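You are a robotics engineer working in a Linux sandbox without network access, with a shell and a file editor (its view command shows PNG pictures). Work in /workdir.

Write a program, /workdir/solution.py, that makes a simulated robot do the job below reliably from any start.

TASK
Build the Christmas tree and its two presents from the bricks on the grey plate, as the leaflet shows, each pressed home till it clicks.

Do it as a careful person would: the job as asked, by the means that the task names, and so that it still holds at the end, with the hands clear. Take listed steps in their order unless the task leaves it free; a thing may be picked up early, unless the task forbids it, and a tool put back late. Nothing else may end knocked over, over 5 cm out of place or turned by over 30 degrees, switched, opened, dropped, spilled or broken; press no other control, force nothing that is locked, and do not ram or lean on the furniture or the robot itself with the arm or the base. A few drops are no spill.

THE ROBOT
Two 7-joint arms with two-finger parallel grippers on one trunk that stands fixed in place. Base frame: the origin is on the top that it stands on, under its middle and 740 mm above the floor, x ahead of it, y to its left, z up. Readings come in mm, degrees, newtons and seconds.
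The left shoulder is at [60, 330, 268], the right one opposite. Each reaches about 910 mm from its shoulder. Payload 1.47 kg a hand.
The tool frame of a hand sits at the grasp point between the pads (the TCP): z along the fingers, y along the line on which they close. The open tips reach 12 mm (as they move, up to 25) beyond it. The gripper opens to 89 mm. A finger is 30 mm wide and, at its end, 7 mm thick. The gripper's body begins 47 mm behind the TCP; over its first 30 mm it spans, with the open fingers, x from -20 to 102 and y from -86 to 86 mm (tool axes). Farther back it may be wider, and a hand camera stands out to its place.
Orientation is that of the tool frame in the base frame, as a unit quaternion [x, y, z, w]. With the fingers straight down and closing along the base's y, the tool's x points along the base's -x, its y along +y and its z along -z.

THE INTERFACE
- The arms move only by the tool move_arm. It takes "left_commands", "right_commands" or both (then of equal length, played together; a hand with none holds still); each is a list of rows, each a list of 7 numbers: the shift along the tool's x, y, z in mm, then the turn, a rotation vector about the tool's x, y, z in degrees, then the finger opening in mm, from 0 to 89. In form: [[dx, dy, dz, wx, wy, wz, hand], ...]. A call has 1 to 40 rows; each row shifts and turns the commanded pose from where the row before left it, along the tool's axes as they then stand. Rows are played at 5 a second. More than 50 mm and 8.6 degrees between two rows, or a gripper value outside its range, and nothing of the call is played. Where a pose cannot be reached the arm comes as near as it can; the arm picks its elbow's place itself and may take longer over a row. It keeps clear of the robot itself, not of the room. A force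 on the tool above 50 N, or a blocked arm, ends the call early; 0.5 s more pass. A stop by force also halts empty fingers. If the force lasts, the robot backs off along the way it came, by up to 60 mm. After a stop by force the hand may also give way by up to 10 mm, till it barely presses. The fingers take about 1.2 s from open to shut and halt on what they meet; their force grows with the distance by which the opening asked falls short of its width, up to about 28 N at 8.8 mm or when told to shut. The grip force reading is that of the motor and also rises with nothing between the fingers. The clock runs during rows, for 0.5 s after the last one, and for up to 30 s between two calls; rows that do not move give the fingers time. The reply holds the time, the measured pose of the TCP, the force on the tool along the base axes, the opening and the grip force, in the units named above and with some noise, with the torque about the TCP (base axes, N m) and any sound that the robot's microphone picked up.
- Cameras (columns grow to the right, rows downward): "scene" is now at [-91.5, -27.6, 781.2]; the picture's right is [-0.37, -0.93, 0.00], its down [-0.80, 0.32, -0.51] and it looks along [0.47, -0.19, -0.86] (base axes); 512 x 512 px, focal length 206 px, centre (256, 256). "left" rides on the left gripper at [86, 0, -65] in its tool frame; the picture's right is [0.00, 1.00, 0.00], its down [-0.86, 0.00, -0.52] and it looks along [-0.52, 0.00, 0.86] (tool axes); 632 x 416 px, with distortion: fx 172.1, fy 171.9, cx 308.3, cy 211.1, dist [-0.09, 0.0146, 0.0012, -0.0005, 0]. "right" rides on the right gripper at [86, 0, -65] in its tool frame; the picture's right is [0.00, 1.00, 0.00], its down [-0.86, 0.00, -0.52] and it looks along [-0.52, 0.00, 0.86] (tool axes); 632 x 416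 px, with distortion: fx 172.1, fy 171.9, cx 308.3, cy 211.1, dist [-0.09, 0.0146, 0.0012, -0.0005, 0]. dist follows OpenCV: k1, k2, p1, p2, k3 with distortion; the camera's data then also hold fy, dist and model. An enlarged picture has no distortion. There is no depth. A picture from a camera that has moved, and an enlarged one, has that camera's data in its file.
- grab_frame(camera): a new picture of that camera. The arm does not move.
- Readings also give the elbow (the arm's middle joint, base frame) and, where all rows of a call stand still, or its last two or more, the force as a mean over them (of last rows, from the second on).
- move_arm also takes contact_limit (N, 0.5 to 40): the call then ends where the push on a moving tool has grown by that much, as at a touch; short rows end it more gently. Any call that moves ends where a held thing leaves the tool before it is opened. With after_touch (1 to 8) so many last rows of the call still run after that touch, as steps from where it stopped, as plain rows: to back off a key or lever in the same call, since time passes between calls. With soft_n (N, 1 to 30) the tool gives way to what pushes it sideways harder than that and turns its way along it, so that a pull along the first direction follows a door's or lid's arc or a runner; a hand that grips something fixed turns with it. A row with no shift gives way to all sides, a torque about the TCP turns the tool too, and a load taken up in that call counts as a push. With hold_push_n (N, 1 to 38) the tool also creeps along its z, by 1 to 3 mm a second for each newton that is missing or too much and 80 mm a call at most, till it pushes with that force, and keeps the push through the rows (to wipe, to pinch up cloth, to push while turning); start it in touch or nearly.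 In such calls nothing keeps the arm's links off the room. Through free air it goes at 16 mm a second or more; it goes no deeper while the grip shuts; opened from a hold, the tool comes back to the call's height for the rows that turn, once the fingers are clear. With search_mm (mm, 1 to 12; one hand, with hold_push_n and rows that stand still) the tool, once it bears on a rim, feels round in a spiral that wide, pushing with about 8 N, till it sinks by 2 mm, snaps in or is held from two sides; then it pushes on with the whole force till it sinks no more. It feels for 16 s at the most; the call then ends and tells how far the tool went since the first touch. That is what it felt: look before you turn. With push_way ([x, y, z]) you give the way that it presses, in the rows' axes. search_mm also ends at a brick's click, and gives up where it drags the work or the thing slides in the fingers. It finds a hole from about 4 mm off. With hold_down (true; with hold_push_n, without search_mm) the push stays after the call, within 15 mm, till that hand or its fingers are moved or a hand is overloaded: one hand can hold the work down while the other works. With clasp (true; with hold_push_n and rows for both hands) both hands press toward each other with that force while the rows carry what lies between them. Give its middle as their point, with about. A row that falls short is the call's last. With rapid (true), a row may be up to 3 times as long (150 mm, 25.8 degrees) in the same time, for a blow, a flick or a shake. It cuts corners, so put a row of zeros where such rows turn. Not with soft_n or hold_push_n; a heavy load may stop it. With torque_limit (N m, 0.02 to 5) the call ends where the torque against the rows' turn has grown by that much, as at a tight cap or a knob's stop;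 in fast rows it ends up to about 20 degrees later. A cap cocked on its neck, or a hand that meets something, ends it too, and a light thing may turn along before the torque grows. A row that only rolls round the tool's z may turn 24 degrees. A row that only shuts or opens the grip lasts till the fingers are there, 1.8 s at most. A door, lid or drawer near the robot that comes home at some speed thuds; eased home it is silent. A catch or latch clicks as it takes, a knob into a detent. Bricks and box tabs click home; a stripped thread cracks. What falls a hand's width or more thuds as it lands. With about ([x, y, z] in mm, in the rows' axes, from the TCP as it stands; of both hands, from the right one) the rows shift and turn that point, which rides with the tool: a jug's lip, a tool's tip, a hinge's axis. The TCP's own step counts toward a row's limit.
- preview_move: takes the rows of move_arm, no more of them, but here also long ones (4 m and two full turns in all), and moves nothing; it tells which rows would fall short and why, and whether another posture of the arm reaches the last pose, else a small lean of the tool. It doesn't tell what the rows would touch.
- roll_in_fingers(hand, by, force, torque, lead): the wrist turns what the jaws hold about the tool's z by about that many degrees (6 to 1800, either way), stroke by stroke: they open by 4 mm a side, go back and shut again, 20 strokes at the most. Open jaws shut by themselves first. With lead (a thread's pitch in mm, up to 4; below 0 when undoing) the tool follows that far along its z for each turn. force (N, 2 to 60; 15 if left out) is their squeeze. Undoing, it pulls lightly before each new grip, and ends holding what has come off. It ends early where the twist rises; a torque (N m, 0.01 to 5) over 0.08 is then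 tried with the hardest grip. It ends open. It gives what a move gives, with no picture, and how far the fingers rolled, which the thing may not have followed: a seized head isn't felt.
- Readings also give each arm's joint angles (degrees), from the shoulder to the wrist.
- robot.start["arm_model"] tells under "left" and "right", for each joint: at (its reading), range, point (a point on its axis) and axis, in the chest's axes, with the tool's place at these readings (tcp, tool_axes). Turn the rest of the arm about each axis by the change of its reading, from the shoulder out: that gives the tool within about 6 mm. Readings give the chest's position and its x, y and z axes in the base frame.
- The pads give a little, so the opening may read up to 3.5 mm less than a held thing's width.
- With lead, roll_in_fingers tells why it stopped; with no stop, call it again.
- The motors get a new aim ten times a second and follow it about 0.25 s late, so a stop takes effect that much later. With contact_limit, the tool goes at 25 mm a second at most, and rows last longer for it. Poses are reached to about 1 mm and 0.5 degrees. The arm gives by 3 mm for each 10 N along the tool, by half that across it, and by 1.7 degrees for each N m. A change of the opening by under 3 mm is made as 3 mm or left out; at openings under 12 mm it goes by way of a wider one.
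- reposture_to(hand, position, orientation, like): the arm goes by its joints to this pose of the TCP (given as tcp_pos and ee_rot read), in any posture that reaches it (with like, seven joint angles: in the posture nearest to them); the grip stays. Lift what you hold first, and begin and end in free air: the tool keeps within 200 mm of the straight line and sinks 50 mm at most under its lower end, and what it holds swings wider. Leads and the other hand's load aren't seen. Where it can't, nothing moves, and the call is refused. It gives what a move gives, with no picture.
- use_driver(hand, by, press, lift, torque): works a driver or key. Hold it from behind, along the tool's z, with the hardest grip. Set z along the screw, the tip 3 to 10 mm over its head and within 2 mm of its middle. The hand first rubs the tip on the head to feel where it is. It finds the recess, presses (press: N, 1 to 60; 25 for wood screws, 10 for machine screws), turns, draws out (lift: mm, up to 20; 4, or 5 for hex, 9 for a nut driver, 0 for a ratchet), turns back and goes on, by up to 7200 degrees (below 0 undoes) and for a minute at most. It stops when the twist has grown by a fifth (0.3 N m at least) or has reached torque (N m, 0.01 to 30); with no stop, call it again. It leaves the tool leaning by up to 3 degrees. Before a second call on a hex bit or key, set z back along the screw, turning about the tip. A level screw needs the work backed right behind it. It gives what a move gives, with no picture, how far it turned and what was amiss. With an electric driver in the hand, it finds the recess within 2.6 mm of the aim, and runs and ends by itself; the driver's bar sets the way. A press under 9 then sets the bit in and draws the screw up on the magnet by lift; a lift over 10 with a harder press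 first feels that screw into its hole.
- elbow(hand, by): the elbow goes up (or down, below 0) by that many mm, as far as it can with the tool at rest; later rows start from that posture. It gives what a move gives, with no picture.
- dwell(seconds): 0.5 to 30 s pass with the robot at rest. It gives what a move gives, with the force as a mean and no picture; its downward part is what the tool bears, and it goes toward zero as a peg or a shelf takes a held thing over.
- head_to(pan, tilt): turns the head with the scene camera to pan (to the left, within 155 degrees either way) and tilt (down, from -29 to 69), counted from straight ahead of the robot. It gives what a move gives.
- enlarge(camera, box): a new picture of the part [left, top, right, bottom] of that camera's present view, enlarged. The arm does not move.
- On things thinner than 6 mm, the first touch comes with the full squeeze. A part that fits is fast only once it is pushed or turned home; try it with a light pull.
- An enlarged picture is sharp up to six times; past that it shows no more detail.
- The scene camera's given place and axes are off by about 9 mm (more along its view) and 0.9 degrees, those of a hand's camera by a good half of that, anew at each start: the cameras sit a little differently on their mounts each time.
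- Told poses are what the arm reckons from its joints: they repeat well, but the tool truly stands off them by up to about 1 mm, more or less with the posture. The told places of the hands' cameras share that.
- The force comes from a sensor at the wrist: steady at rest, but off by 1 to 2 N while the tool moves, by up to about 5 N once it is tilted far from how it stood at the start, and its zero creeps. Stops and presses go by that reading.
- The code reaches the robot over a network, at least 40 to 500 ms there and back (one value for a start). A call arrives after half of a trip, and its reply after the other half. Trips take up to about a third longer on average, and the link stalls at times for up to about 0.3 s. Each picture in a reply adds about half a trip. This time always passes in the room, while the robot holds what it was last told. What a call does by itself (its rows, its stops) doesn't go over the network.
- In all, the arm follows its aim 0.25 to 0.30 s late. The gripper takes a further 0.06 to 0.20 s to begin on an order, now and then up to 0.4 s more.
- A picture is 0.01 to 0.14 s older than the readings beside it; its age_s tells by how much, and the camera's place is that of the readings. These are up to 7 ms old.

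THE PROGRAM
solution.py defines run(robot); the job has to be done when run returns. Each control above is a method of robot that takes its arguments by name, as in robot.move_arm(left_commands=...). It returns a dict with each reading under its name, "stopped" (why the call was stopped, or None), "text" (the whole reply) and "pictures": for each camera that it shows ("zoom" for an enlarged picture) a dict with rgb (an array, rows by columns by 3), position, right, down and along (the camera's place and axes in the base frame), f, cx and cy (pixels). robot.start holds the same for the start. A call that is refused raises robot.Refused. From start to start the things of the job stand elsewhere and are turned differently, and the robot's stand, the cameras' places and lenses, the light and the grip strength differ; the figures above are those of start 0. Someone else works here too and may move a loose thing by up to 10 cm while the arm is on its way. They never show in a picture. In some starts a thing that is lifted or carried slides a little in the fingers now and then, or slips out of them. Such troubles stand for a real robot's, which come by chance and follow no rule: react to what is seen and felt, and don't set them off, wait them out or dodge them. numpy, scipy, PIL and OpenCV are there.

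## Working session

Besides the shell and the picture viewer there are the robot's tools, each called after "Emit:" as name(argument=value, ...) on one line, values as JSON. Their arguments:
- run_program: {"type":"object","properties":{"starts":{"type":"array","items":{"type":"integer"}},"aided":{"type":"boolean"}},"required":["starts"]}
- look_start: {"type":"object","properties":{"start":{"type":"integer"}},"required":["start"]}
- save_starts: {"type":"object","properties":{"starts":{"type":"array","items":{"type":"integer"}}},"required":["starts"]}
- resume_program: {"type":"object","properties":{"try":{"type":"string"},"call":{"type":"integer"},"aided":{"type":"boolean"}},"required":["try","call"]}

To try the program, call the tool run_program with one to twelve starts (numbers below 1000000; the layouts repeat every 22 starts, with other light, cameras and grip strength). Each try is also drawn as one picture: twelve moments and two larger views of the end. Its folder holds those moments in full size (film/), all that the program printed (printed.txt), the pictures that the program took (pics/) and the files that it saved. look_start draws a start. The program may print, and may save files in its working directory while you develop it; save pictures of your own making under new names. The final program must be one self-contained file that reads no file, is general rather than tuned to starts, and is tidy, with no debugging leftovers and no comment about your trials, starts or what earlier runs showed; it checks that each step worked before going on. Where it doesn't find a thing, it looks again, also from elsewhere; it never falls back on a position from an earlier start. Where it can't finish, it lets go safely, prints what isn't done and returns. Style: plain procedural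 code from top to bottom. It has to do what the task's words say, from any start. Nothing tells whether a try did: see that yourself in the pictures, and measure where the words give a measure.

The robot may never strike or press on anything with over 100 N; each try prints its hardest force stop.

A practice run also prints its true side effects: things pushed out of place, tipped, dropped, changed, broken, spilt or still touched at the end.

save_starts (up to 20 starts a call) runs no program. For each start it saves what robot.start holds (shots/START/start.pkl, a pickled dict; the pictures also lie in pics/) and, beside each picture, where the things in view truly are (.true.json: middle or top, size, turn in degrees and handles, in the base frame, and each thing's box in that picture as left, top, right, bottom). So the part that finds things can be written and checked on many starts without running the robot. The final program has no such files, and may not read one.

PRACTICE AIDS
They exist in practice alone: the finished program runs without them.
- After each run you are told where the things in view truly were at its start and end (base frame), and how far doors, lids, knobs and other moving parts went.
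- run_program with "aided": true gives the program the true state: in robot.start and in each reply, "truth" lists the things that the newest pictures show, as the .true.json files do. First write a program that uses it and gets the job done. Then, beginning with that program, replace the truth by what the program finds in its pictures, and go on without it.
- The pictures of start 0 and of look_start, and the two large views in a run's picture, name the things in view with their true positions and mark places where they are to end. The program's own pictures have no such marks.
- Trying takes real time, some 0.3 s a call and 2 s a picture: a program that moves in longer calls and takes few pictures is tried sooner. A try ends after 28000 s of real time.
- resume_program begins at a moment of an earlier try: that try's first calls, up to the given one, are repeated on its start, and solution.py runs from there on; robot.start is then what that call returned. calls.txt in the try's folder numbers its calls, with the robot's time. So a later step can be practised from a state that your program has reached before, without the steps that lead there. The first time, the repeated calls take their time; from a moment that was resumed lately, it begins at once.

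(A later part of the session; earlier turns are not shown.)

View /workdir/tmp/scenes0.png

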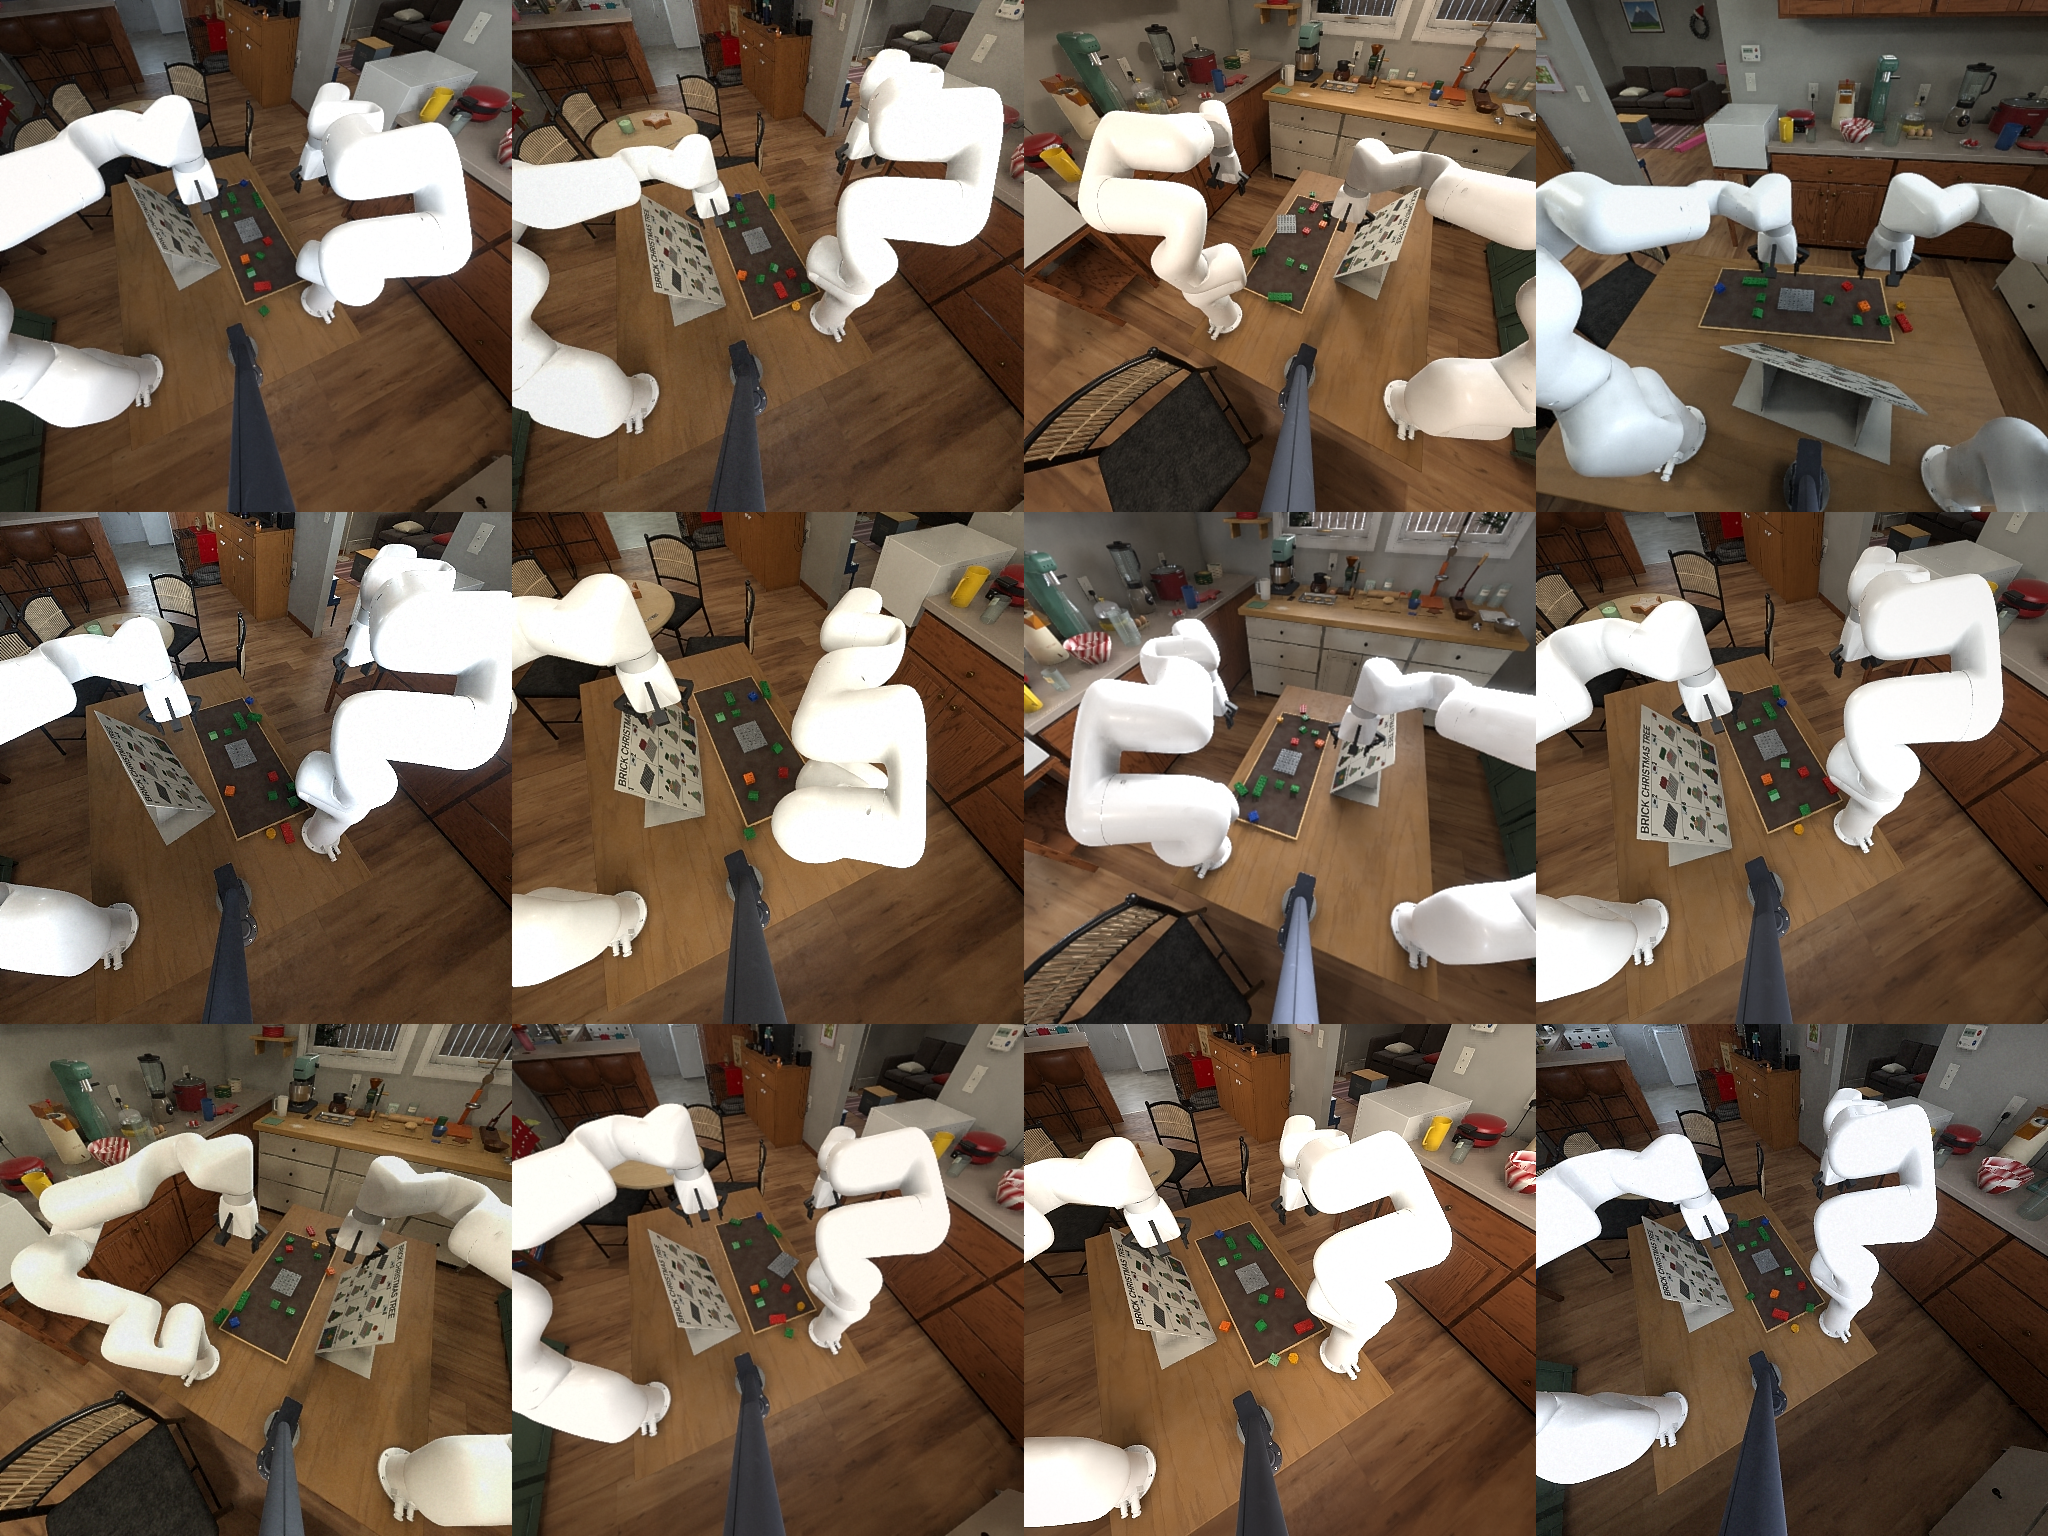

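```bash
cd /workdir; cat > solution.py <<'EOF'
import numpy as np, time
from scipy.spatial.transform import Rotation as Rot
from PIL import Image

def pose(r, hand):
    return np.array(r[hand+'_tcp_pos'], float), Rot.from_quat(r[hand+'_ee_rot']).as_matrix()

def rows_to(p0, R0, p1, R1, gap):
    rv = Rot.from_matrix(R0.T @ R1).as_rotvec()
    n = int(max(1, np.ceil(np.linalg.norm(p1-p0)/40), np.ceil(np.degrees(np.linalg.norm(rv))/8)))
    rows = []
    R = R0
    for i in range(n):
        rows.append(list(R.T @ (p1-p0)/n) + list(np.degrees(rv)/n) + [gap])
        R = R @ Rot.from_rotvec(rv/n).as_matrix()
    return [[float(v) for v in r] for r in rows]

def run(robot):
    r = robot.start
    z = robot.enlarge(camera='scene', box=[110,170,230,300])
    print({k:(v if k!='pictures' else {c:{a:(b if a!='rgb' else b.shape) for a,b in p.items()} for c,p in v.items()}) for k,v in z.items()})
    p, R = pose(r, 'right')
    # camera looking to +y
    a = np.radians(90)
    Rd = np.diag([-1.,1,-1])
    R1 = Rot.from_euler('z', 90, degrees=True).as_matrix() @ Rd @ Rot.from_euler('y', -30, degrees=True).as_matrix()
    print(R1)
    rows = rows_to(p, R, np.array([400,-130,230.]), R1, 89)
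    print(robot.preview_move(right_commands=rows))
    p2,R2=pose(r,'left')
    r = robot.move_arm(left_commands=rows_to(p2,R2,p2+[0,0,100],R2,89)+rows_to(p2,R2,p2+[0,350,0],R2,89))
    r = robot.move_arm(right_commands=rows)
    print(r['text'], list(r.keys()), list(r['pictures']))
    r = robot.grab_frame(camera='right')
    print(r['text'], list(r.keys()), list(r['pictures']))
    z = robot.enlarge(camera='right', box=[130,60,490,330])
    print({k:(v if k!='pictures' else {c:{a:(b if a!='rgb' else b.shape) for a,b in p.items()} for c,p in v.items()}) for k,v in z.items()})
    for b in ([150,80,320,210],[300,80,470,210],[150,180,320,310],[300,180,470,310]):
        z = robot.enlarge(camera='right', box=b)
EOF
```

```text
(no output)
```

Emit:
run_program(starts=[7])

```text
start 7: the program ran to its end; ended at 7 s after 10 calls; force stops 0; side effects: none; picture: runs/003_start7/film.png
truly, at the start (base frame, mm): grey base plate middle [482.0, -206.0, 15.0], turned 0.0 degrees; red two-by-four brick middle [217.0, -332.0, 22.0], turned -178.0 degrees; green two-by-six brick middle [649.0, -271.0, 22.0], turned 1.0 degrees; orange two-by-two brick middle [333.0, -134.0, 22.0], turned 176.0 degrees; green two-by-two sloped brick middle [369.0, -223.0, 22.0], turned 152.0 degrees; green two-by-two sloped brick middle [265.0, -133.0, 22.0], turned -178.0 degrees; green two-by-four brick middle [750.0, -346.0, 22.0], turned 164.0 degrees; green two-by-two sloped brick middle [615.0, -198.0, 22.0], turned -3.0 degrees; green two-by-two sloped brick middle [613.0, -131.0, 22.0], turned -178.0 degrees; green two-by-two brick middle [171.0, -207.0, 22.0], turned 87.0 degrees; yellow round brick middle [121.0, -161.0, 12.0], turned 178.0 degrees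; blue two-by-two brick middle [669.0, -339.0, 22.0], turned -64.0 degrees; red two-by-two brick middle [306.0, -267.0, 22.0], turned 93.0 degrees; brick tree leaflet middle [379.0, 119.0, 133.0], turned -8.0 degrees; brick board middle [480.0, -205.0, 5.0], turned 0.0 degrees
truly, at the end (base frame, mm): grey base plate middle [482.0, -206.0, 15.0], turned 0.0 degrees; red two-by-four brick middle [217.0, -332.0, 22.0], turned -178.0 degrees; green two-by-six brick middle [649.0, -271.0, 22.0], turned 1.0 degrees; orange two-by-two brick middle [333.0, -134.0, 22.0], turned 176.0 degrees; green two-by-two sloped brick middle [369.0, -223.0, 22.0], turned 152.0 degrees; green two-by-two sloped brick middle [265.0, -133.0, 22.0], turned -178.0 degrees; green two-by-four brick middle [750.0, -346.0, 22.0], turned 164.0 degrees; green two-by-two sloped brick middle [615.0, -198.0, 22.0], turned -3.0 degrees; green two-by-two sloped brick middle [613.0, -131.0, 22.0], turned -178.0 degrees; green two-by-two brick middle [171.0, -207.0, 22.0], turned 87.0 degrees; yellow round brick middle [121.0, -161.0, 12.0], turned 178.0 degrees; blue two-by-two brick middle [669.0, -339.0, 22.0], turned -64.0 degrees; red two-by-two brick middle [306.0, -267.0, 22.0], turned 93.0 degrees; brick board middle [480.0, -205.0, 5.0], turned 0.0 degrees; brick tree leaflet middle [379.0, 119.0, 133.0], turned -8.0 degrees
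{'stopped': None, 'text': '3.94 times; it has an f, cx and cy of its own', '3.94 times; it has an f, cx and cy of its own': '', 'pictures': {'zoom': {'position': array([-89.7, -31.8, 784.7]), 'right': array([-0.4123, -0.9111,  0.    ]), 'down': array([-0.7623,  0.345 , -0.5476]), 'along': array([ 0.4989, -0.2257, -0.8367]), 'f': 954.7, 'cx': 594.7, 'cy': 338.7, 'age_s': 0.045, 'rgb': (512, 512, 3)}}}
[[-1.92296269e-16 -1.00000000e+00  1.11022302e-16]
 [-8.66025404e-01  2.22044605e-16  5.00000000e-01]
 [-5.00000000e-01  0.00000000e+00 -8.66025404e-01]]
{'stopped': None, 'text': 'every row is in reach', 'every row is in reach': '', 'pictures': {}}
t: 6.1
left_tcp_pos: [389.5, 312.0, 402.3]
left_ee_rot: [-0.002, 1.0, 0.001, 0.001]
left_ft_force: [-0.4, 0.0, 0.0]
left_moment: [0.01, -0.05, 0.01]
left_finger_gap: 88.8
left_gripper_force: 0.0
left_joint angles: [28.5, -28.4, -17.5, 113.4, -8.3, 93.7, -167.5]
left_elbow: [-16.1, 388.9, 550.1]
right_tcp_pos: [400.1, -129.2, 229.7]
right_ee_rot: [0.683, -0.683, -0.182, -0.182]
right_ft_force: [0.1, 0.1, 0.1]
right_moment: [0.0, 0.02, 0.0]
right_finger_gap: 88.8
right_gripper_force: 0.0
right_joint angles: [-22.8, -25.7, 35.2, 141.0, 49.9, 64.8, 76.2]
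right_elbow: [-10.2, -268.0, 550.9]
right joints allow a turn about the tool's z of: [110.0, -260.0]
chest position: [0.1, 0.1, 268.0]
chest axes: [[1.0, 0.0, 0.0], [0.0, 1.0, 0.0], [0.0, 0.0, 1.0]]
head pan, tilt: [-24.3, 56.8] ['stopped', 'text', 't', 'left_tcp_pos', 'left_ee_rot', 'left_ft_force', 'left_moment', 'left_finger_gap', 'left_gripper_force', 'left_joint angles', 'left_elbow', 'right_tcp_pos', 'right_ee_rot', 'right_ft_force', 'right_moment', 'right_finger_gap', 'right_gripper_force', 'right_joint angles', 'right_elbow', "right joints allow a turn about the tool's z of", 'chest position', 'chest axes', 'head pan, tilt', 'pictures'] []
taken ['stopped', 'text', 'taken', 'pictures'] ['right']
{'stopped': None, 'text': '1.33 times; it has an f, cx and cy of its own', '1.33 times; it has an f, cx and cy of its own': '', 'pictures': {'zoom': {'position': array([ 399.7, -236.3,  241.8]), 'right': array([-1.e+00,  2.e-03, -2.e-04]), 'down': array([7.000e-04, 4.839e-01, 8.751e-01]), 'along': array([ 0.0019,  0.8751, -0.4839]), 'f': 229.2, 'cx': 312.3, 'cy': 234.6, 'age_s': 0.042, 'rgb': (415, 632, 3)}}}
```

```bash
cd /workdir; ls -R runs/003_start7; cat runs/003_start7/calls.txt; python3 -c "
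from PIL import Image
import glob
f=sorted(glob.glob('runs/003_start7/pics/*.png')); print(f)
"
```

```text
runs/003_start7:
calls.txt
film
film.png
pics
printed.txt
solution.py

runs/003_start7/film:
00_0s.png
01_0s.png
02_0s.png
03_6s.png
04_6s.png
05_6s.png
06_6s.png
07_6s.png
08_6s.png
09_7s.png
10_7s.png
11_7s.png

runs/003_start7/pics:
000_left.json
000_left.png
000_right.json
000_right.png
000_scene.json
000_scene.png
001_zoom.json
001_zoom.png
006_right.json
006_right.png
007_zoom.json
007_zoom.png
008_zoom.json
008_zoom.png
009_zoom.json
009_zoom.png
010_zoom.json
010_zoom.png
011_zoom.json
011_zoom.png
1 0.1 s enlarge
2 0.1 s preview_move
3 3.1 s move_arm
4 6.1 s move_arm
5 6.2 s grab_frame
6 6.3 s enlarge
7 6.4 s enlarge
8 6.5 s enlarge
9 6.6 s enlarge
10 6.7 s enlarge
['runs/003_start7/pics/000_left.png', 'runs/003_start7/pics/000_right.png', 'runs/003_start7/pics/000_scene.png', 'runs/003_start7/pics/001_zoom.png', 'runs/003_start7/pics/006_right.png', 'runs/003_start7/pics/007_zoom.png', 'runs/003_start7/pics/008_zoom.png', 'runs/003_start7/pics/009_zoom.png', 'runs/003_start7/pics/010_zoom.png', 'runs/003_start7/pics/011_zoom.png']
```

View /workdir/runs/003_start7/film.png

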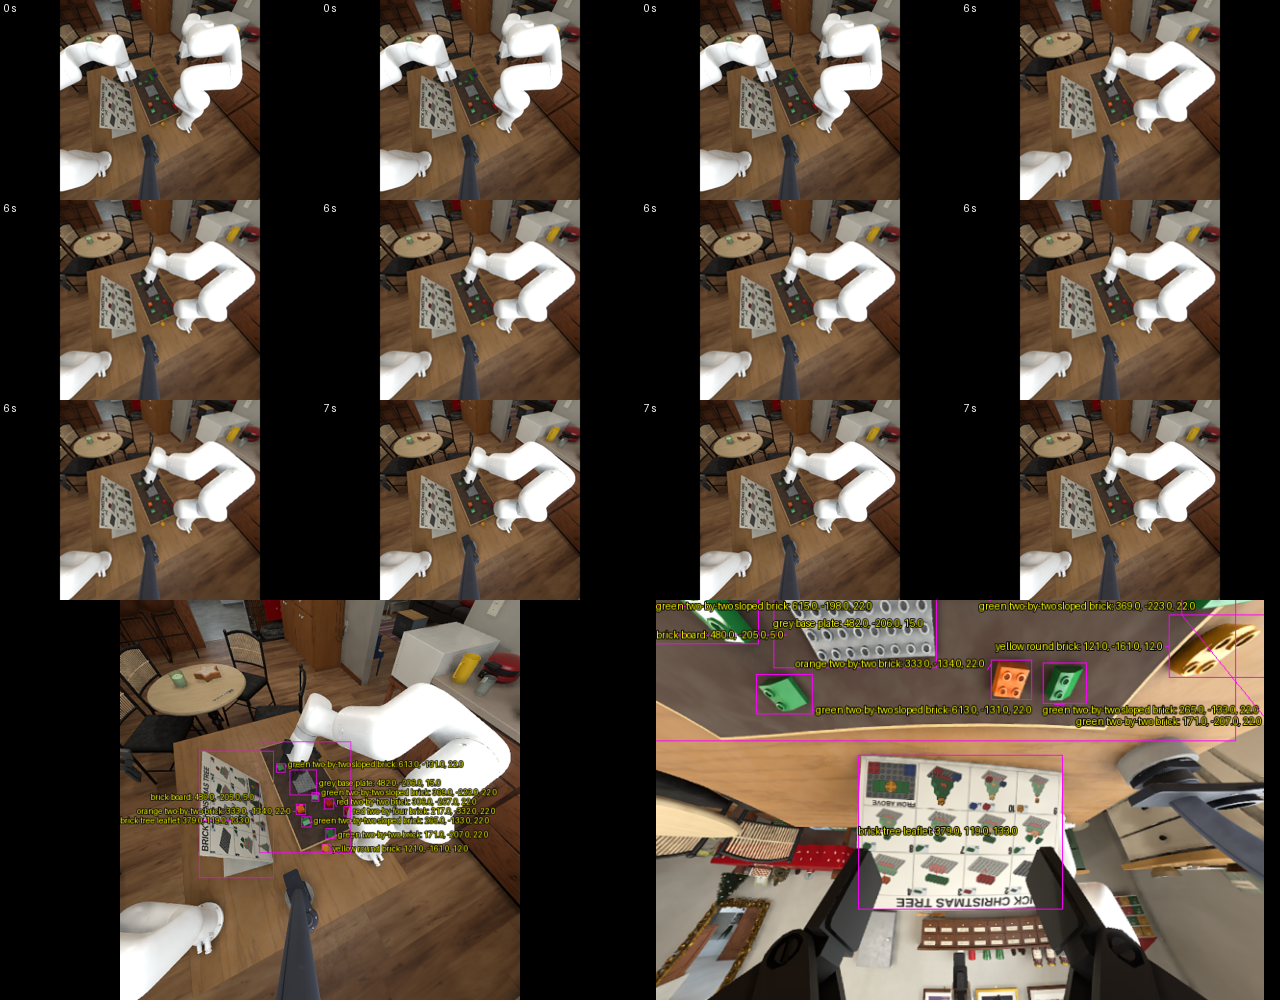

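```bash
cd /workdir; python3 -c "
from PIL import Image
W=Image.new('RGB',(632*2,416*2))
for i,n in enumerate(['008','009','010','011']):
    W.paste(Image.open(f'runs/003_start7/pics/{n}_zoom.png'),((i%2)*632,(i//2)*416))
W.rotate(180).save('tmp/a.png')
"
```

```text
(no output)
```

View /workdir/tmp/a.png

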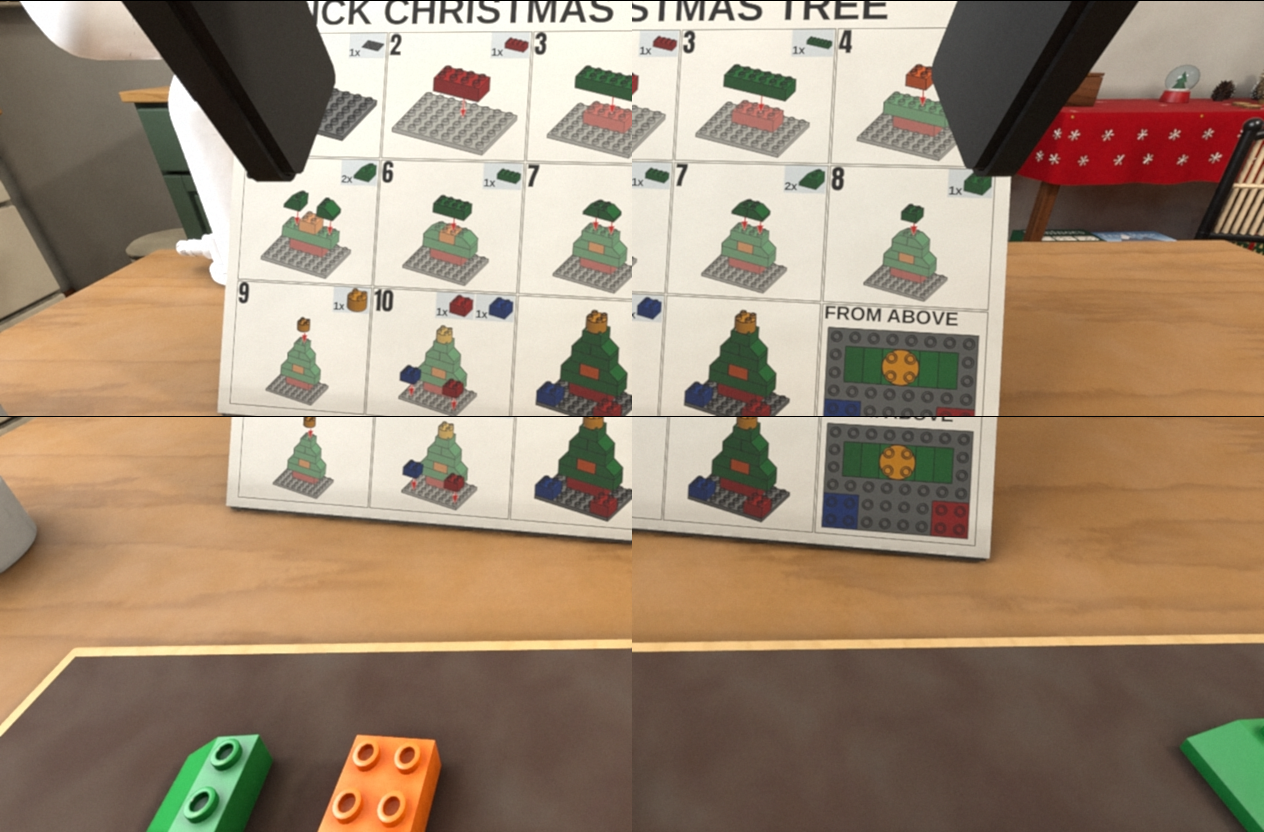

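```bash
cd /workdir; cat > solution.py <<'EOF'
import numpy as np, time, cv2
from scipy.spatial.transform import Rotation as Rot
from PIL import Image

def pose(r, hand):
    return np.array(r[hand+'_tcp_pos'], float), Rot.from_quat(r[hand+'_ee_rot']).as_matrix()

def rows_to(p0, R0, p1, R1, gap):
    rv = Rot.from_matrix(R0.T @ R1).as_rotvec()
    n = int(max(1, np.ceil(np.linalg.norm(p1-p0)/40), np.ceil(np.degrees(np.linalg.norm(rv))/8)))
    rows = []
    R = R0
    for i in range(n):
        rows.append(list(R.T @ (p1-p0)/n) + list(np.degrees(rv)/n) + [gap])
        R = R @ Rot.from_rotvec(rv/n).as_matrix()
    return [[float(v) for v in r] for r in rows]

def run(robot):
    r = robot.start
    p, R = pose(r, 'right')
    Rd = np.diag([-1.,1,-1])
    R1 = Rot.from_euler('z', 82, degrees=True).as_matrix() @ Rd @ Rot.from_euler('y', -55, degrees=True).as_matrix()
    rows = rows_to(p, R, np.array([362,-60,290.]), R1, 89)
    print(robot.preview_move(right_commands=rows))
    p2,R2=pose(r,'left')
    r = robot.move_arm(left_commands=rows_to(p2,R2,p2+[0,0,100],R2,89)+rows_to(p2,R2,p2+[0,350,0],R2,89))
    r = robot.move_arm(right_commands=rows)
    r = robot.grab_frame(camera='right')
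    P = r['pictures']['right']
    # leaflet frame
    c=np.array([379,119,133.]); a=np.radians(-8)
    ex=np.array([np.cos(a),np.sin(a),0]); ey=np.array([-np.sin(a),np.cos(a),0])
    up=ey*np.sin(np.radians(30))+np.array([0,0,np.cos(np.radians(30))])
    o=c-ey*20
    for j in range(3):
        for i in range(4):
            X=o+ex*(i-1.5)*100+up*(65-j*85)
            Rc=np.array([P['right'],P['down'],P['along']])
            uv,_=cv2.projectPoints((Rc@(X-P['position']))[None],np.zeros(3),np.zeros(3),np.array([[P['f'],0,P['cx']],[0,P['fy'],P['cy']],[0,0,1]]),P['dist'])
            u,v=uv.ravel()
            robot.enlarge(camera='right', box=[int(u-60),int(v-40),int(u+60),int(v+40)])
EOF
```

```text
(no output)
```

Emit:
run_program(starts=[7])

```text
start 7: the program ran to its end; ended at 7 s after 16 calls; force stops 0; side effects: none; picture: runs/004_start7/film.png
truly, at the start (base frame, mm): grey base plate middle [482.0, -206.0, 15.0], turned 0.0 degrees; red two-by-four brick middle [217.0, -332.0, 22.0], turned -178.0 degrees; green two-by-six brick middle [649.0, -271.0, 22.0], turned 1.0 degrees; orange two-by-two brick middle [333.0, -134.0, 22.0], turned 176.0 degrees; green two-by-two sloped brick middle [369.0, -223.0, 22.0], turned 152.0 degrees; green two-by-two sloped brick middle [265.0, -133.0, 22.0], turned -178.0 degrees; green two-by-four brick middle [750.0, -346.0, 22.0], turned 164.0 degrees; green two-by-two sloped brick middle [615.0, -198.0, 22.0], turned -3.0 degrees; green two-by-two sloped brick middle [613.0, -131.0, 22.0], turned -178.0 degrees; green two-by-two brick middle [171.0, -207.0, 22.0], turned 87.0 degrees; yellow round brick middle [121.0, -161.0, 12.0], turned 178.0 degrees; blue two-by-two brick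 middle [669.0, -339.0, 22.0], turned -64.0 degrees; red two-by-two brick middle [306.0, -267.0, 22.0], turned 93.0 degrees; brick tree leaflet middle [379.0, 119.0, 133.0], turned -8.0 degrees; brick board middle [480.0, -205.0, 5.0], turned 0.0 degrees
truly, at the end (base frame, mm): grey base plate middle [482.0, -206.0, 15.0], turned 0.0 degrees; red two-by-four brick middle [217.0, -332.0, 22.0], turned -178.0 degrees; green two-by-six brick middle [649.0, -271.0, 22.0], turned 1.0 degrees; orange two-by-two brick middle [333.0, -134.0, 22.0], turned 176.0 degrees; green two-by-two sloped brick middle [369.0, -223.0, 22.0], turned 152.0 degrees; green two-by-two sloped brick middle [265.0, -133.0, 22.0], turned -178.0 degrees; green two-by-four brick middle [750.0, -346.0, 22.0], turned 164.0 degrees; green two-by-two sloped brick middle [615.0, -198.0, 22.0], turned -3.0 degrees; green two-by-two sloped brick middle [613.0, -131.0, 22.0], turned -178.0 degrees; green two-by-two brick middle [171.0, -207.0, 22.0], turned 87.0 degrees; yellow round brick middle [121.0, -161.0, 12.0], turned 178.0 degrees; blue two-by-two brick middle [669.0, -339.0, 22.0], turned -64.0 degrees; red two-by-two brick middle [306.0, -267.0, 22.0], turned 93.0 degrees; brick tree leaflet middle [379.0, 119.0, 133.0], turned -8.0 degrees; brick board middle [480.0, -205.0, 5.0], turned 0.0 degrees
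{'stopped': None, 'text': 'every row is in reach', 'every row is in reach': '', 'pictures': {}}
```

```bash
cd /workdir; python3 -c "
from PIL import Image
import glob
f=sorted(glob.glob('runs/004_start7/pics/*zoom.png'))
W=Image.new('RGB',(632*3,421*4))
for i,n in enumerate(f):
    W.paste(Image.open(n).rotate(180),((i%3)*632,(i//3)*421))
W.save('tmp/a.png')
"
```

```text
(no output)
```

View /workdir/tmp/a.png

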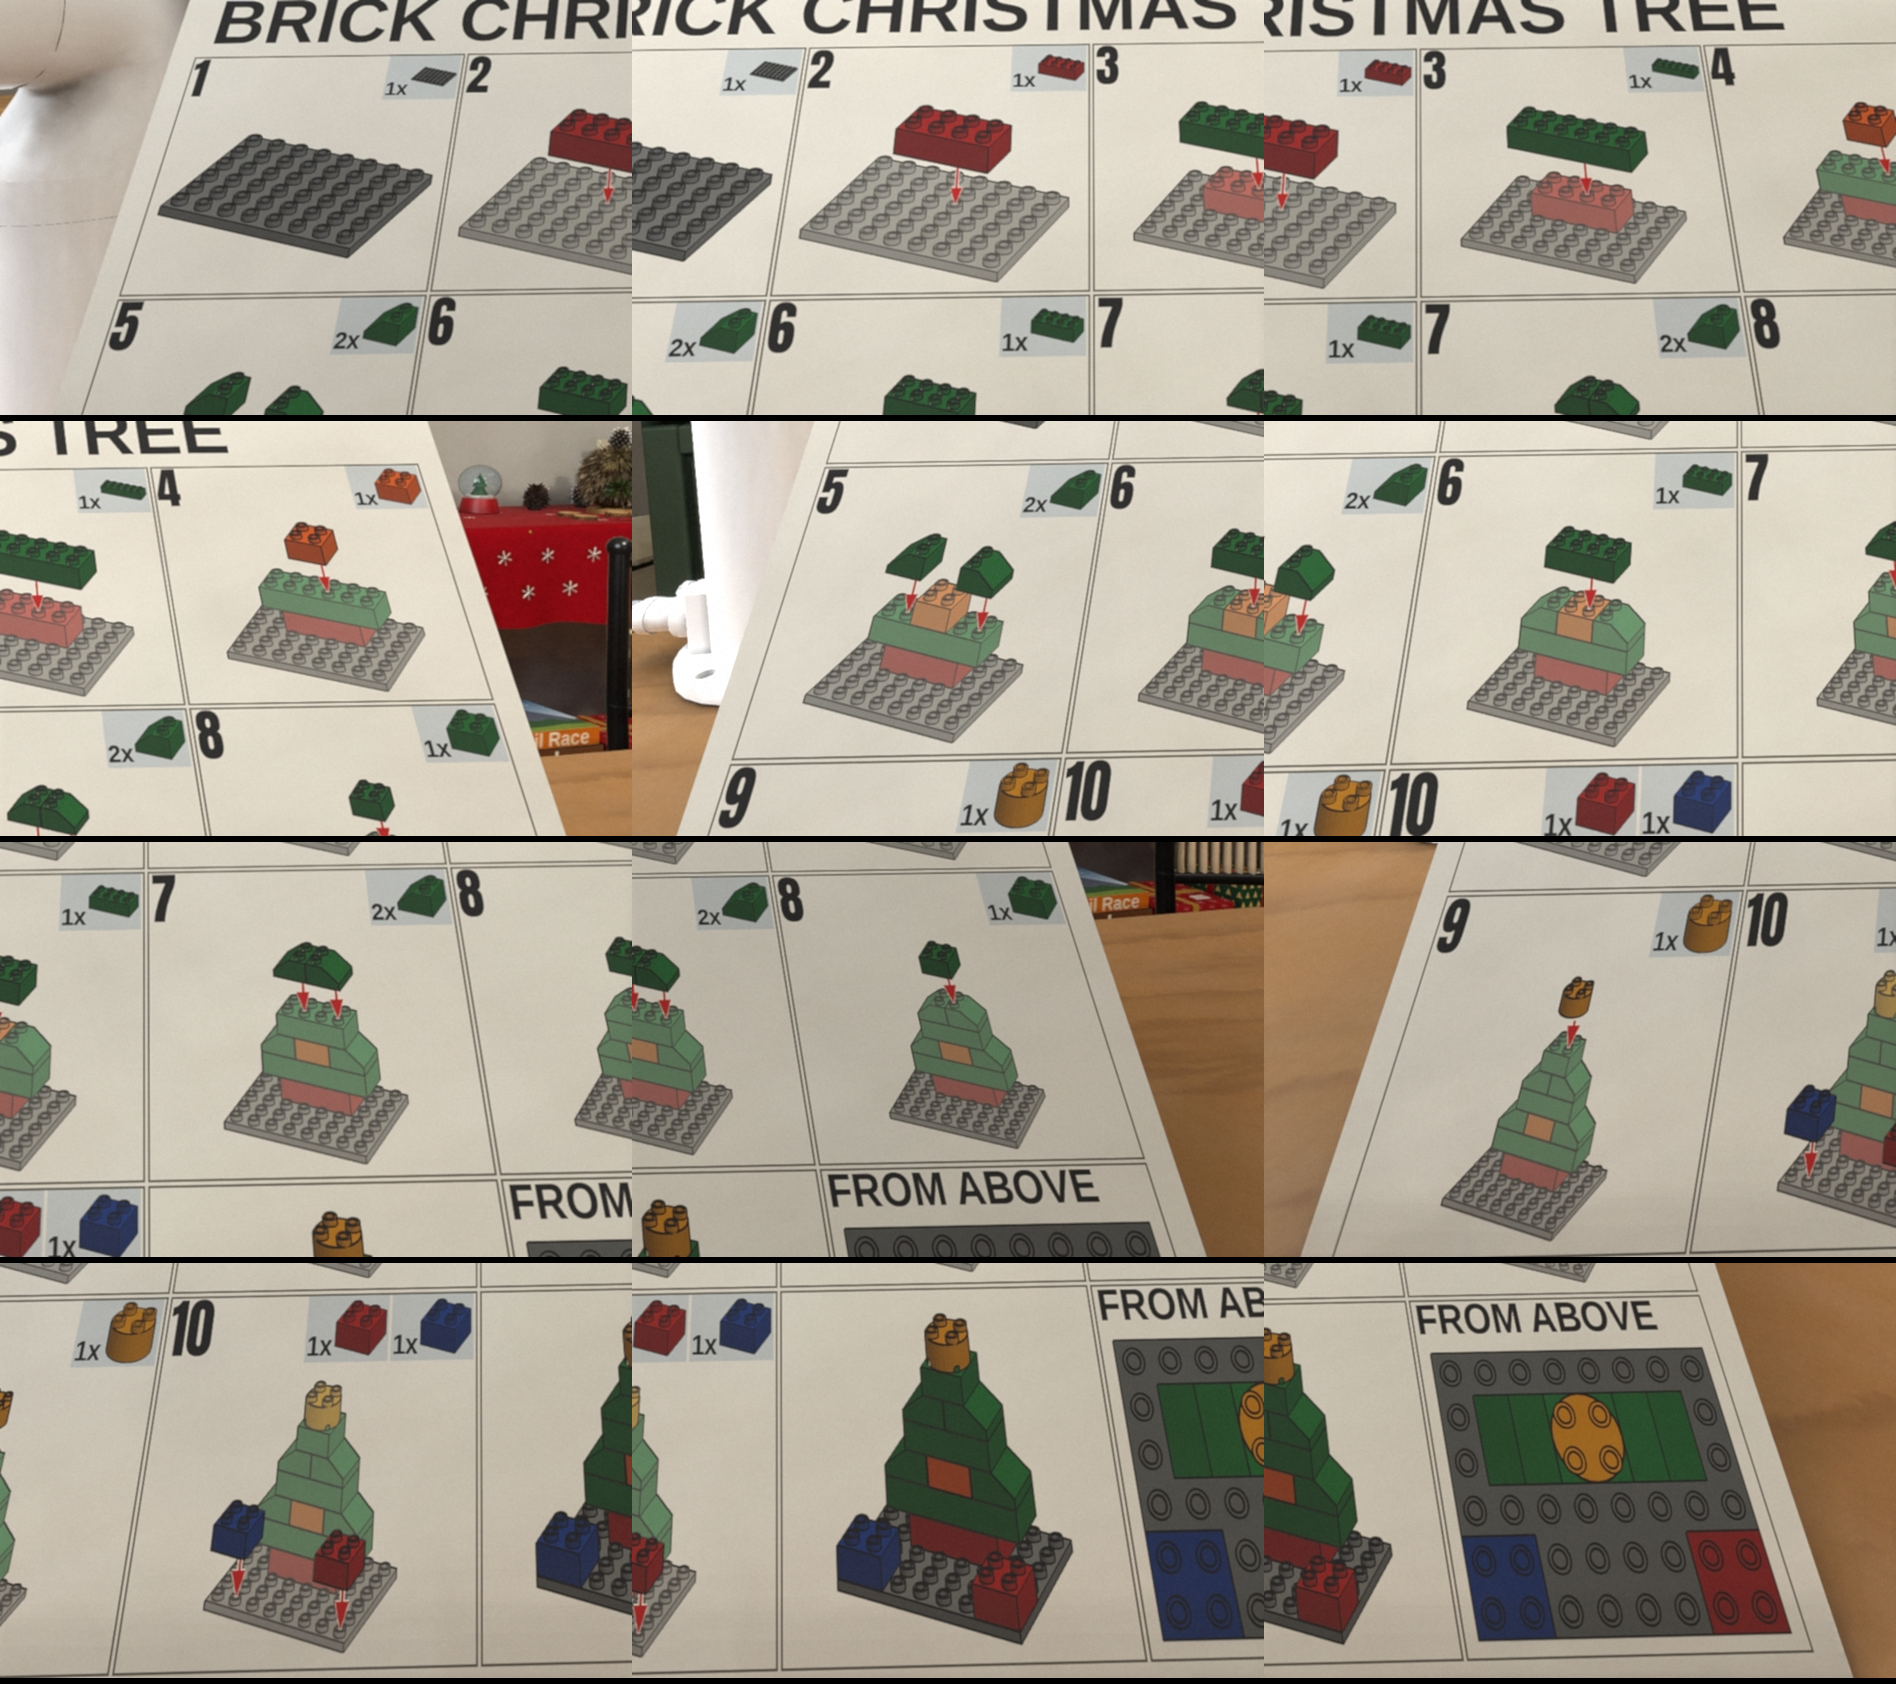

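```bash
cd /workdir; cat > tmp/layouts.py <<'EOF'
import json,pickle,cv2,numpy as np
col={'red':(0,0,255),'gre':(0,160,0),'ora':(0,128,255),'yel':(0,220,220),'blu':(255,0,0)}
tiles=[]
for s in range(22):
    th={}
    for c in ['scene','left','right']:
        d=json.load(open(f'shots/{s}/pics/000_{c}.true.json'))
        for t in d['things']: th[(t['name'],tuple(t['centre']))]=t
    im=np.full((400,480,3),255,np.uint8)
    k=0.38
    def P(x,y): return (int(240-y*k),int(370-x*k))
    for sy in (330,-330):
        cv2.circle(im,P(60,sy),int(65*k),(0,0,0),1); cv2.circle(im,P(60,sy),int(720*k),(200,200,200),1)
    out=[]
    for t in sorted(th.values(),key=lambda t:-t['size'][0]):
        a=np.radians(t['yaw']);c=np.array(t['centre'][:2]);ex=np.array([np.cos(a),np.sin(a)]);ey=np.array([-ex[1],ex[0]])
        pts=np.array([P(*(c+ex*i*t['size'][0]/2+ey*j*t['size'][1]/2)) for i,j in((1,1),(1,-1),(-1,-1),(-1,1))])
        if t['name'].endswith('brick'):
            cv2.fillPoly(im,[pts],col[t['name'][:3]])
            dl,dr=np.linalg.norm(c-[60,330]),np.linalg.norm(c-[60,-330])
            if t['tilt'] or min(dl,dr)>700 or min(dl,dr)<200: out.append((t['name'],t['centre'],t['yaw'],t['tilt'],int(dl),int(dr)))
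        else: cv2.polylines(im,[pts],True,(90,90,90),1)
    cv2.putText(im,str(s),(5,20),0,0.7,(0,0,0),2)
    print(s,len(th)); [print('    ',o) for o in out]
    tiles.append(im)
tiles+= [np.zeros_like(im)]*2
for g in range(2):
    cv2.imwrite(f'tmp/lay{g}.png',np.vstack([np.hstack(tiles[g*12+i*4:g*12+i*4+4]) for i in range(3)]))
EOF
python3 tmp/layouts.py
```

```text
0 15
     ('yellow round brick', [216.0, -334.0, 22.0], -159.0, 0, 682, 156)
     ('blue two-by-two brick', [782.0, -297.0, 22.0], 117.0, 0, 956, 722)
1 15
     ('green two-by-six brick', [691.0, -370.0, 18.0], -21.0, 11, 942, 632)
     ('red two-by-four brick', [214.0, -209.0, 22.0], 1.0, 0, 560, 195)
     ('green two-by-two brick', [187.0, -303.0, 22.0], 160.0, 0, 645, 129)
     ('yellow round brick', [137.0, -237.0, 17.0], -127.0, 23, 572, 120)
     ('blue two-by-two brick', [781.0, -215.0, 22.0], 71.0, 0, 903, 730)
2 15
     ('red two-by-four brick', [768.0, 218.0, 22.0], -5.0, 0, 716, 895)
     ('green two-by-four brick', [379.0, 353.0, 21.0], 124.0, 15, 319, 753)
     ('green two-by-two sloped brick', [735.0, 133.0, 22.0], 2.0, 0, 703, 818)
     ('green two-by-two brick', [881.0, 265.0, 12.0], -74.0, 0, 823, 1013)
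     ('yellow round brick', [882.0, 101.0, 12.0], -52.0, 0, 853, 928)
     ('blue two-by-two brick', [238.0, 373.0, 12.0], -148.0, 0, 183, 725)
3 15
     ('green two-by-four brick', [664.0, 236.0, 19.0], -163.0, 12, 611, 827)
4 15
     ('red two-by-four brick', [106.0, -229.0, 12.0], 171.0, 0, 560, 110)
     ('green two-by-two sloped brick', [256.0, -322.0, 22.0], -9.0, 0, 680, 196)
     ('green two-by-two brick', [196.0, -298.0, 22.0], -180.0, 0, 642, 139)
     ('yellow round brick', [127.0, -177.0, 12.0], -84.0, 0, 511, 167)
     ('blue two-by-two brick', [765.0, -365.0, 17.0], 35.0, 16, 989, 705)
5 15
     ('green two-by-six brick', [692.0, -364.0, 18.0], 169.0, 15, 938, 632)
     ('red two-by-four brick', [209.0, -309.0, 22.0], -96.0, 0, 656, 150)
     ('yellow round brick', [112.0, -167.0, 12.0], 88.0, 0, 499, 171)
6 15
     ('red two-by-four brick', [902.0, 242.0, 12.0], -165.0, 0, 846, 1017)
     ('green two-by-two sloped brick', [735.0, 133.0, 22.0], 2.0, 0, 703, 818)
     ('green two-by-two brick', [825.0, 208.0, 22.0], 53.0, 0, 774, 935)
     ('yellow round brick', [768.0, 332.0, 22.0], 22.0, 0, 708, 969)
     ('blue two-by-two brick', [218.0, 243.0, 22.0], 42.0, 0, 180, 594)
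7 15
     ('red two-by-four brick', [217.0, -332.0, 22.0], -178.0, 0, 680, 157)
     ('green two-by-two brick', [171.0, -207.0, 22.0], 87.0, 0, 548, 165)
     ('yellow round brick', [121.0, -161.0, 12.0], 178.0, 0, 494, 179)
8 15
     ('red two-by-four brick', [903.0, 224.0, 12.0], -140.0, 0, 849, 1008)
     ('green two-by-four brick', [239.0, 365.0, 16.0], -5.0, 20, 182, 717)
     ('orange two-by-two brick', [667.0, 47.0, 18.0], -129.0, 18, 669, 714)
     ('green two-by-two sloped brick', [733.0, 131.0, 22.0], 2.0, 0, 701, 815)
     ('green two-by-two brick', [771.0, 291.0, 22.0], -102.0, 0, 712, 944)
     ('yellow round brick', [798.0, 167.0, 22.0], -58.0, 0, 755, 889)
     ('blue two-by-two brick', [235.0, 300.0, 22.0], -38.0, 0, 177, 653)
9 15
     ('green two-by-six brick', [639.0, -356.0, 20.0], -164.0, 17, 897, 579)
     ('red two-by-four brick', [170.0, -174.0, 22.0], 73.0, 0, 515, 190)
     ('green two-by-four brick', [778.0, -178.0, 22.0], 49.0, 0, 879, 733)
     ('green two-by-two brick', [104.0, -195.0, 12.0], 50.0, 0, 526, 141)
     ('yellow round brick', [186.0, -285.0, 22.0], -170.0, 0, 627, 133)
     ('blue two-by-two brick', [784.0, -322.0, 22.0], -93.0, 0, 974, 724)
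10 15
     ('red two-by-four brick', [193.0, -275.0, 22.0], 86.0, 0, 619, 143)
     ('green two-by-two brick', [140.0, -130.0, 19.0], 123.0, 21, 466, 215)
     ('yellow round brick', [116.0, -188.0, 12.0], -117.0, 0, 521, 152)
     ('blue two-by-two brick', [780.0, -177.0, 22.0], -72.0, 0, 880, 736)
11 15
     ('green two-by-four brick', [776.0, -206.0, 22.0], -111.0, 0, 894, 726)
     ('green two-by-two brick', [158.0, -270.0, 22.0], -38.0, 0, 607, 114)
     ('yellow round brick', [112.0, -172.0, 12.0], 136.0, 0, 504, 166)
12 15
13 15
     ('red two-by-four brick', [780.0, 321.0, 22.0], 40.0, 0, 720, 970)
     ('green two-by-four brick', [312.0, 343.0, 18.0], 164.0, 15, 252, 718)
     ('green two-by-two brick', [903.0, 206.0, 12.0], 21.0, 0, 852, 998)
     ('yellow round brick', [895.0, 288.0, 12.0], 29.0, 0, 836, 1038)
     ('blue two-by-two brick', [235.0, 306.0, 22.0], 24.0, 0, 176, 659)
14 15
     ('green two-by-six brick', [661.0, 309.0, 19.0], 66.0, 13, 601, 877)
15 15
     ('red two-by-four brick', [864.0, 151.0, 17.0], 93.0, 24, 823, 936)
     ('green two-by-two brick', [897.0, 253.0, 12.0], 40.0, 0, 840, 1020)
     ('yellow round brick', [768.0, 245.0, 22.0], -23.0, 0, 713, 912)
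     ('blue two-by-two brick', [319.0, 357.0, 19.0], 13.0, 37, 260, 734)
16 15
     ('green two-by-four brick', [660.0, 364.0, 19.0], -142.0, 13, 600, 917)
17 15
     ('red two-by-four brick', [182.0, -203.0, 22.0], 168.0, 0, 546, 176)
     ('green two-by-two brick', [116.0, -216.0, 12.0], 6.0, 0, 548, 127)
18 15
     ('green two-by-two brick', [131.0, -231.0, 17.0], -52.0, 15, 565, 121)
     ('yellow round brick', [190.0, -275.0, 22.0], 73.0, 0, 618, 141)
     ('blue two-by-two brick', [773.0, -278.0, 22.0], -158.0, 0, 937, 714)
19 15
     ('green two-by-two brick', [539.0, -271.0, 16.0], 76.0, 19, 768, 482)
20 15
     ('green two-by-six brick', [358.0, 351.0, 21.0], -50.0, 12, 298, 743)
     ('red two-by-four brick', [829.0, 324.0, 22.0], -70.0, 0, 769, 1009)
     ('green two-by-two sloped brick', [735.0, 133.0, 22.0], 2.0, 0, 703, 818)
     ('green two-by-two brick', [876.0, 120.0, 12.0], 85.0, 0, 842, 931)
     ('yellow round brick', [770.0, 249.0, 22.0], 98.0, 0, 714, 916)
     ('blue two-by-two brick', [257.0, 303.0, 22.0], -113.0, 0, 198, 662)
21 15
     ('red two-by-four brick', [121.0, -126.0, 17.0], -27.0, 9, 460, 212)
     ('orange two-by-two brick', [333.0, -46.0, 17.0], -128.0, 16, 464, 393)
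     ('green two-by-two sloped brick', [252.0, -287.0, 22.0], 79.0, 0, 646, 196)
     ('green two-by-two brick', [183.0, -325.0, 22.0], -127.0, 0, 666, 123)
     ('blue two-by-two brick', [663.0, -360.0, 18.0], -70.0, 20, 916, 603)
```

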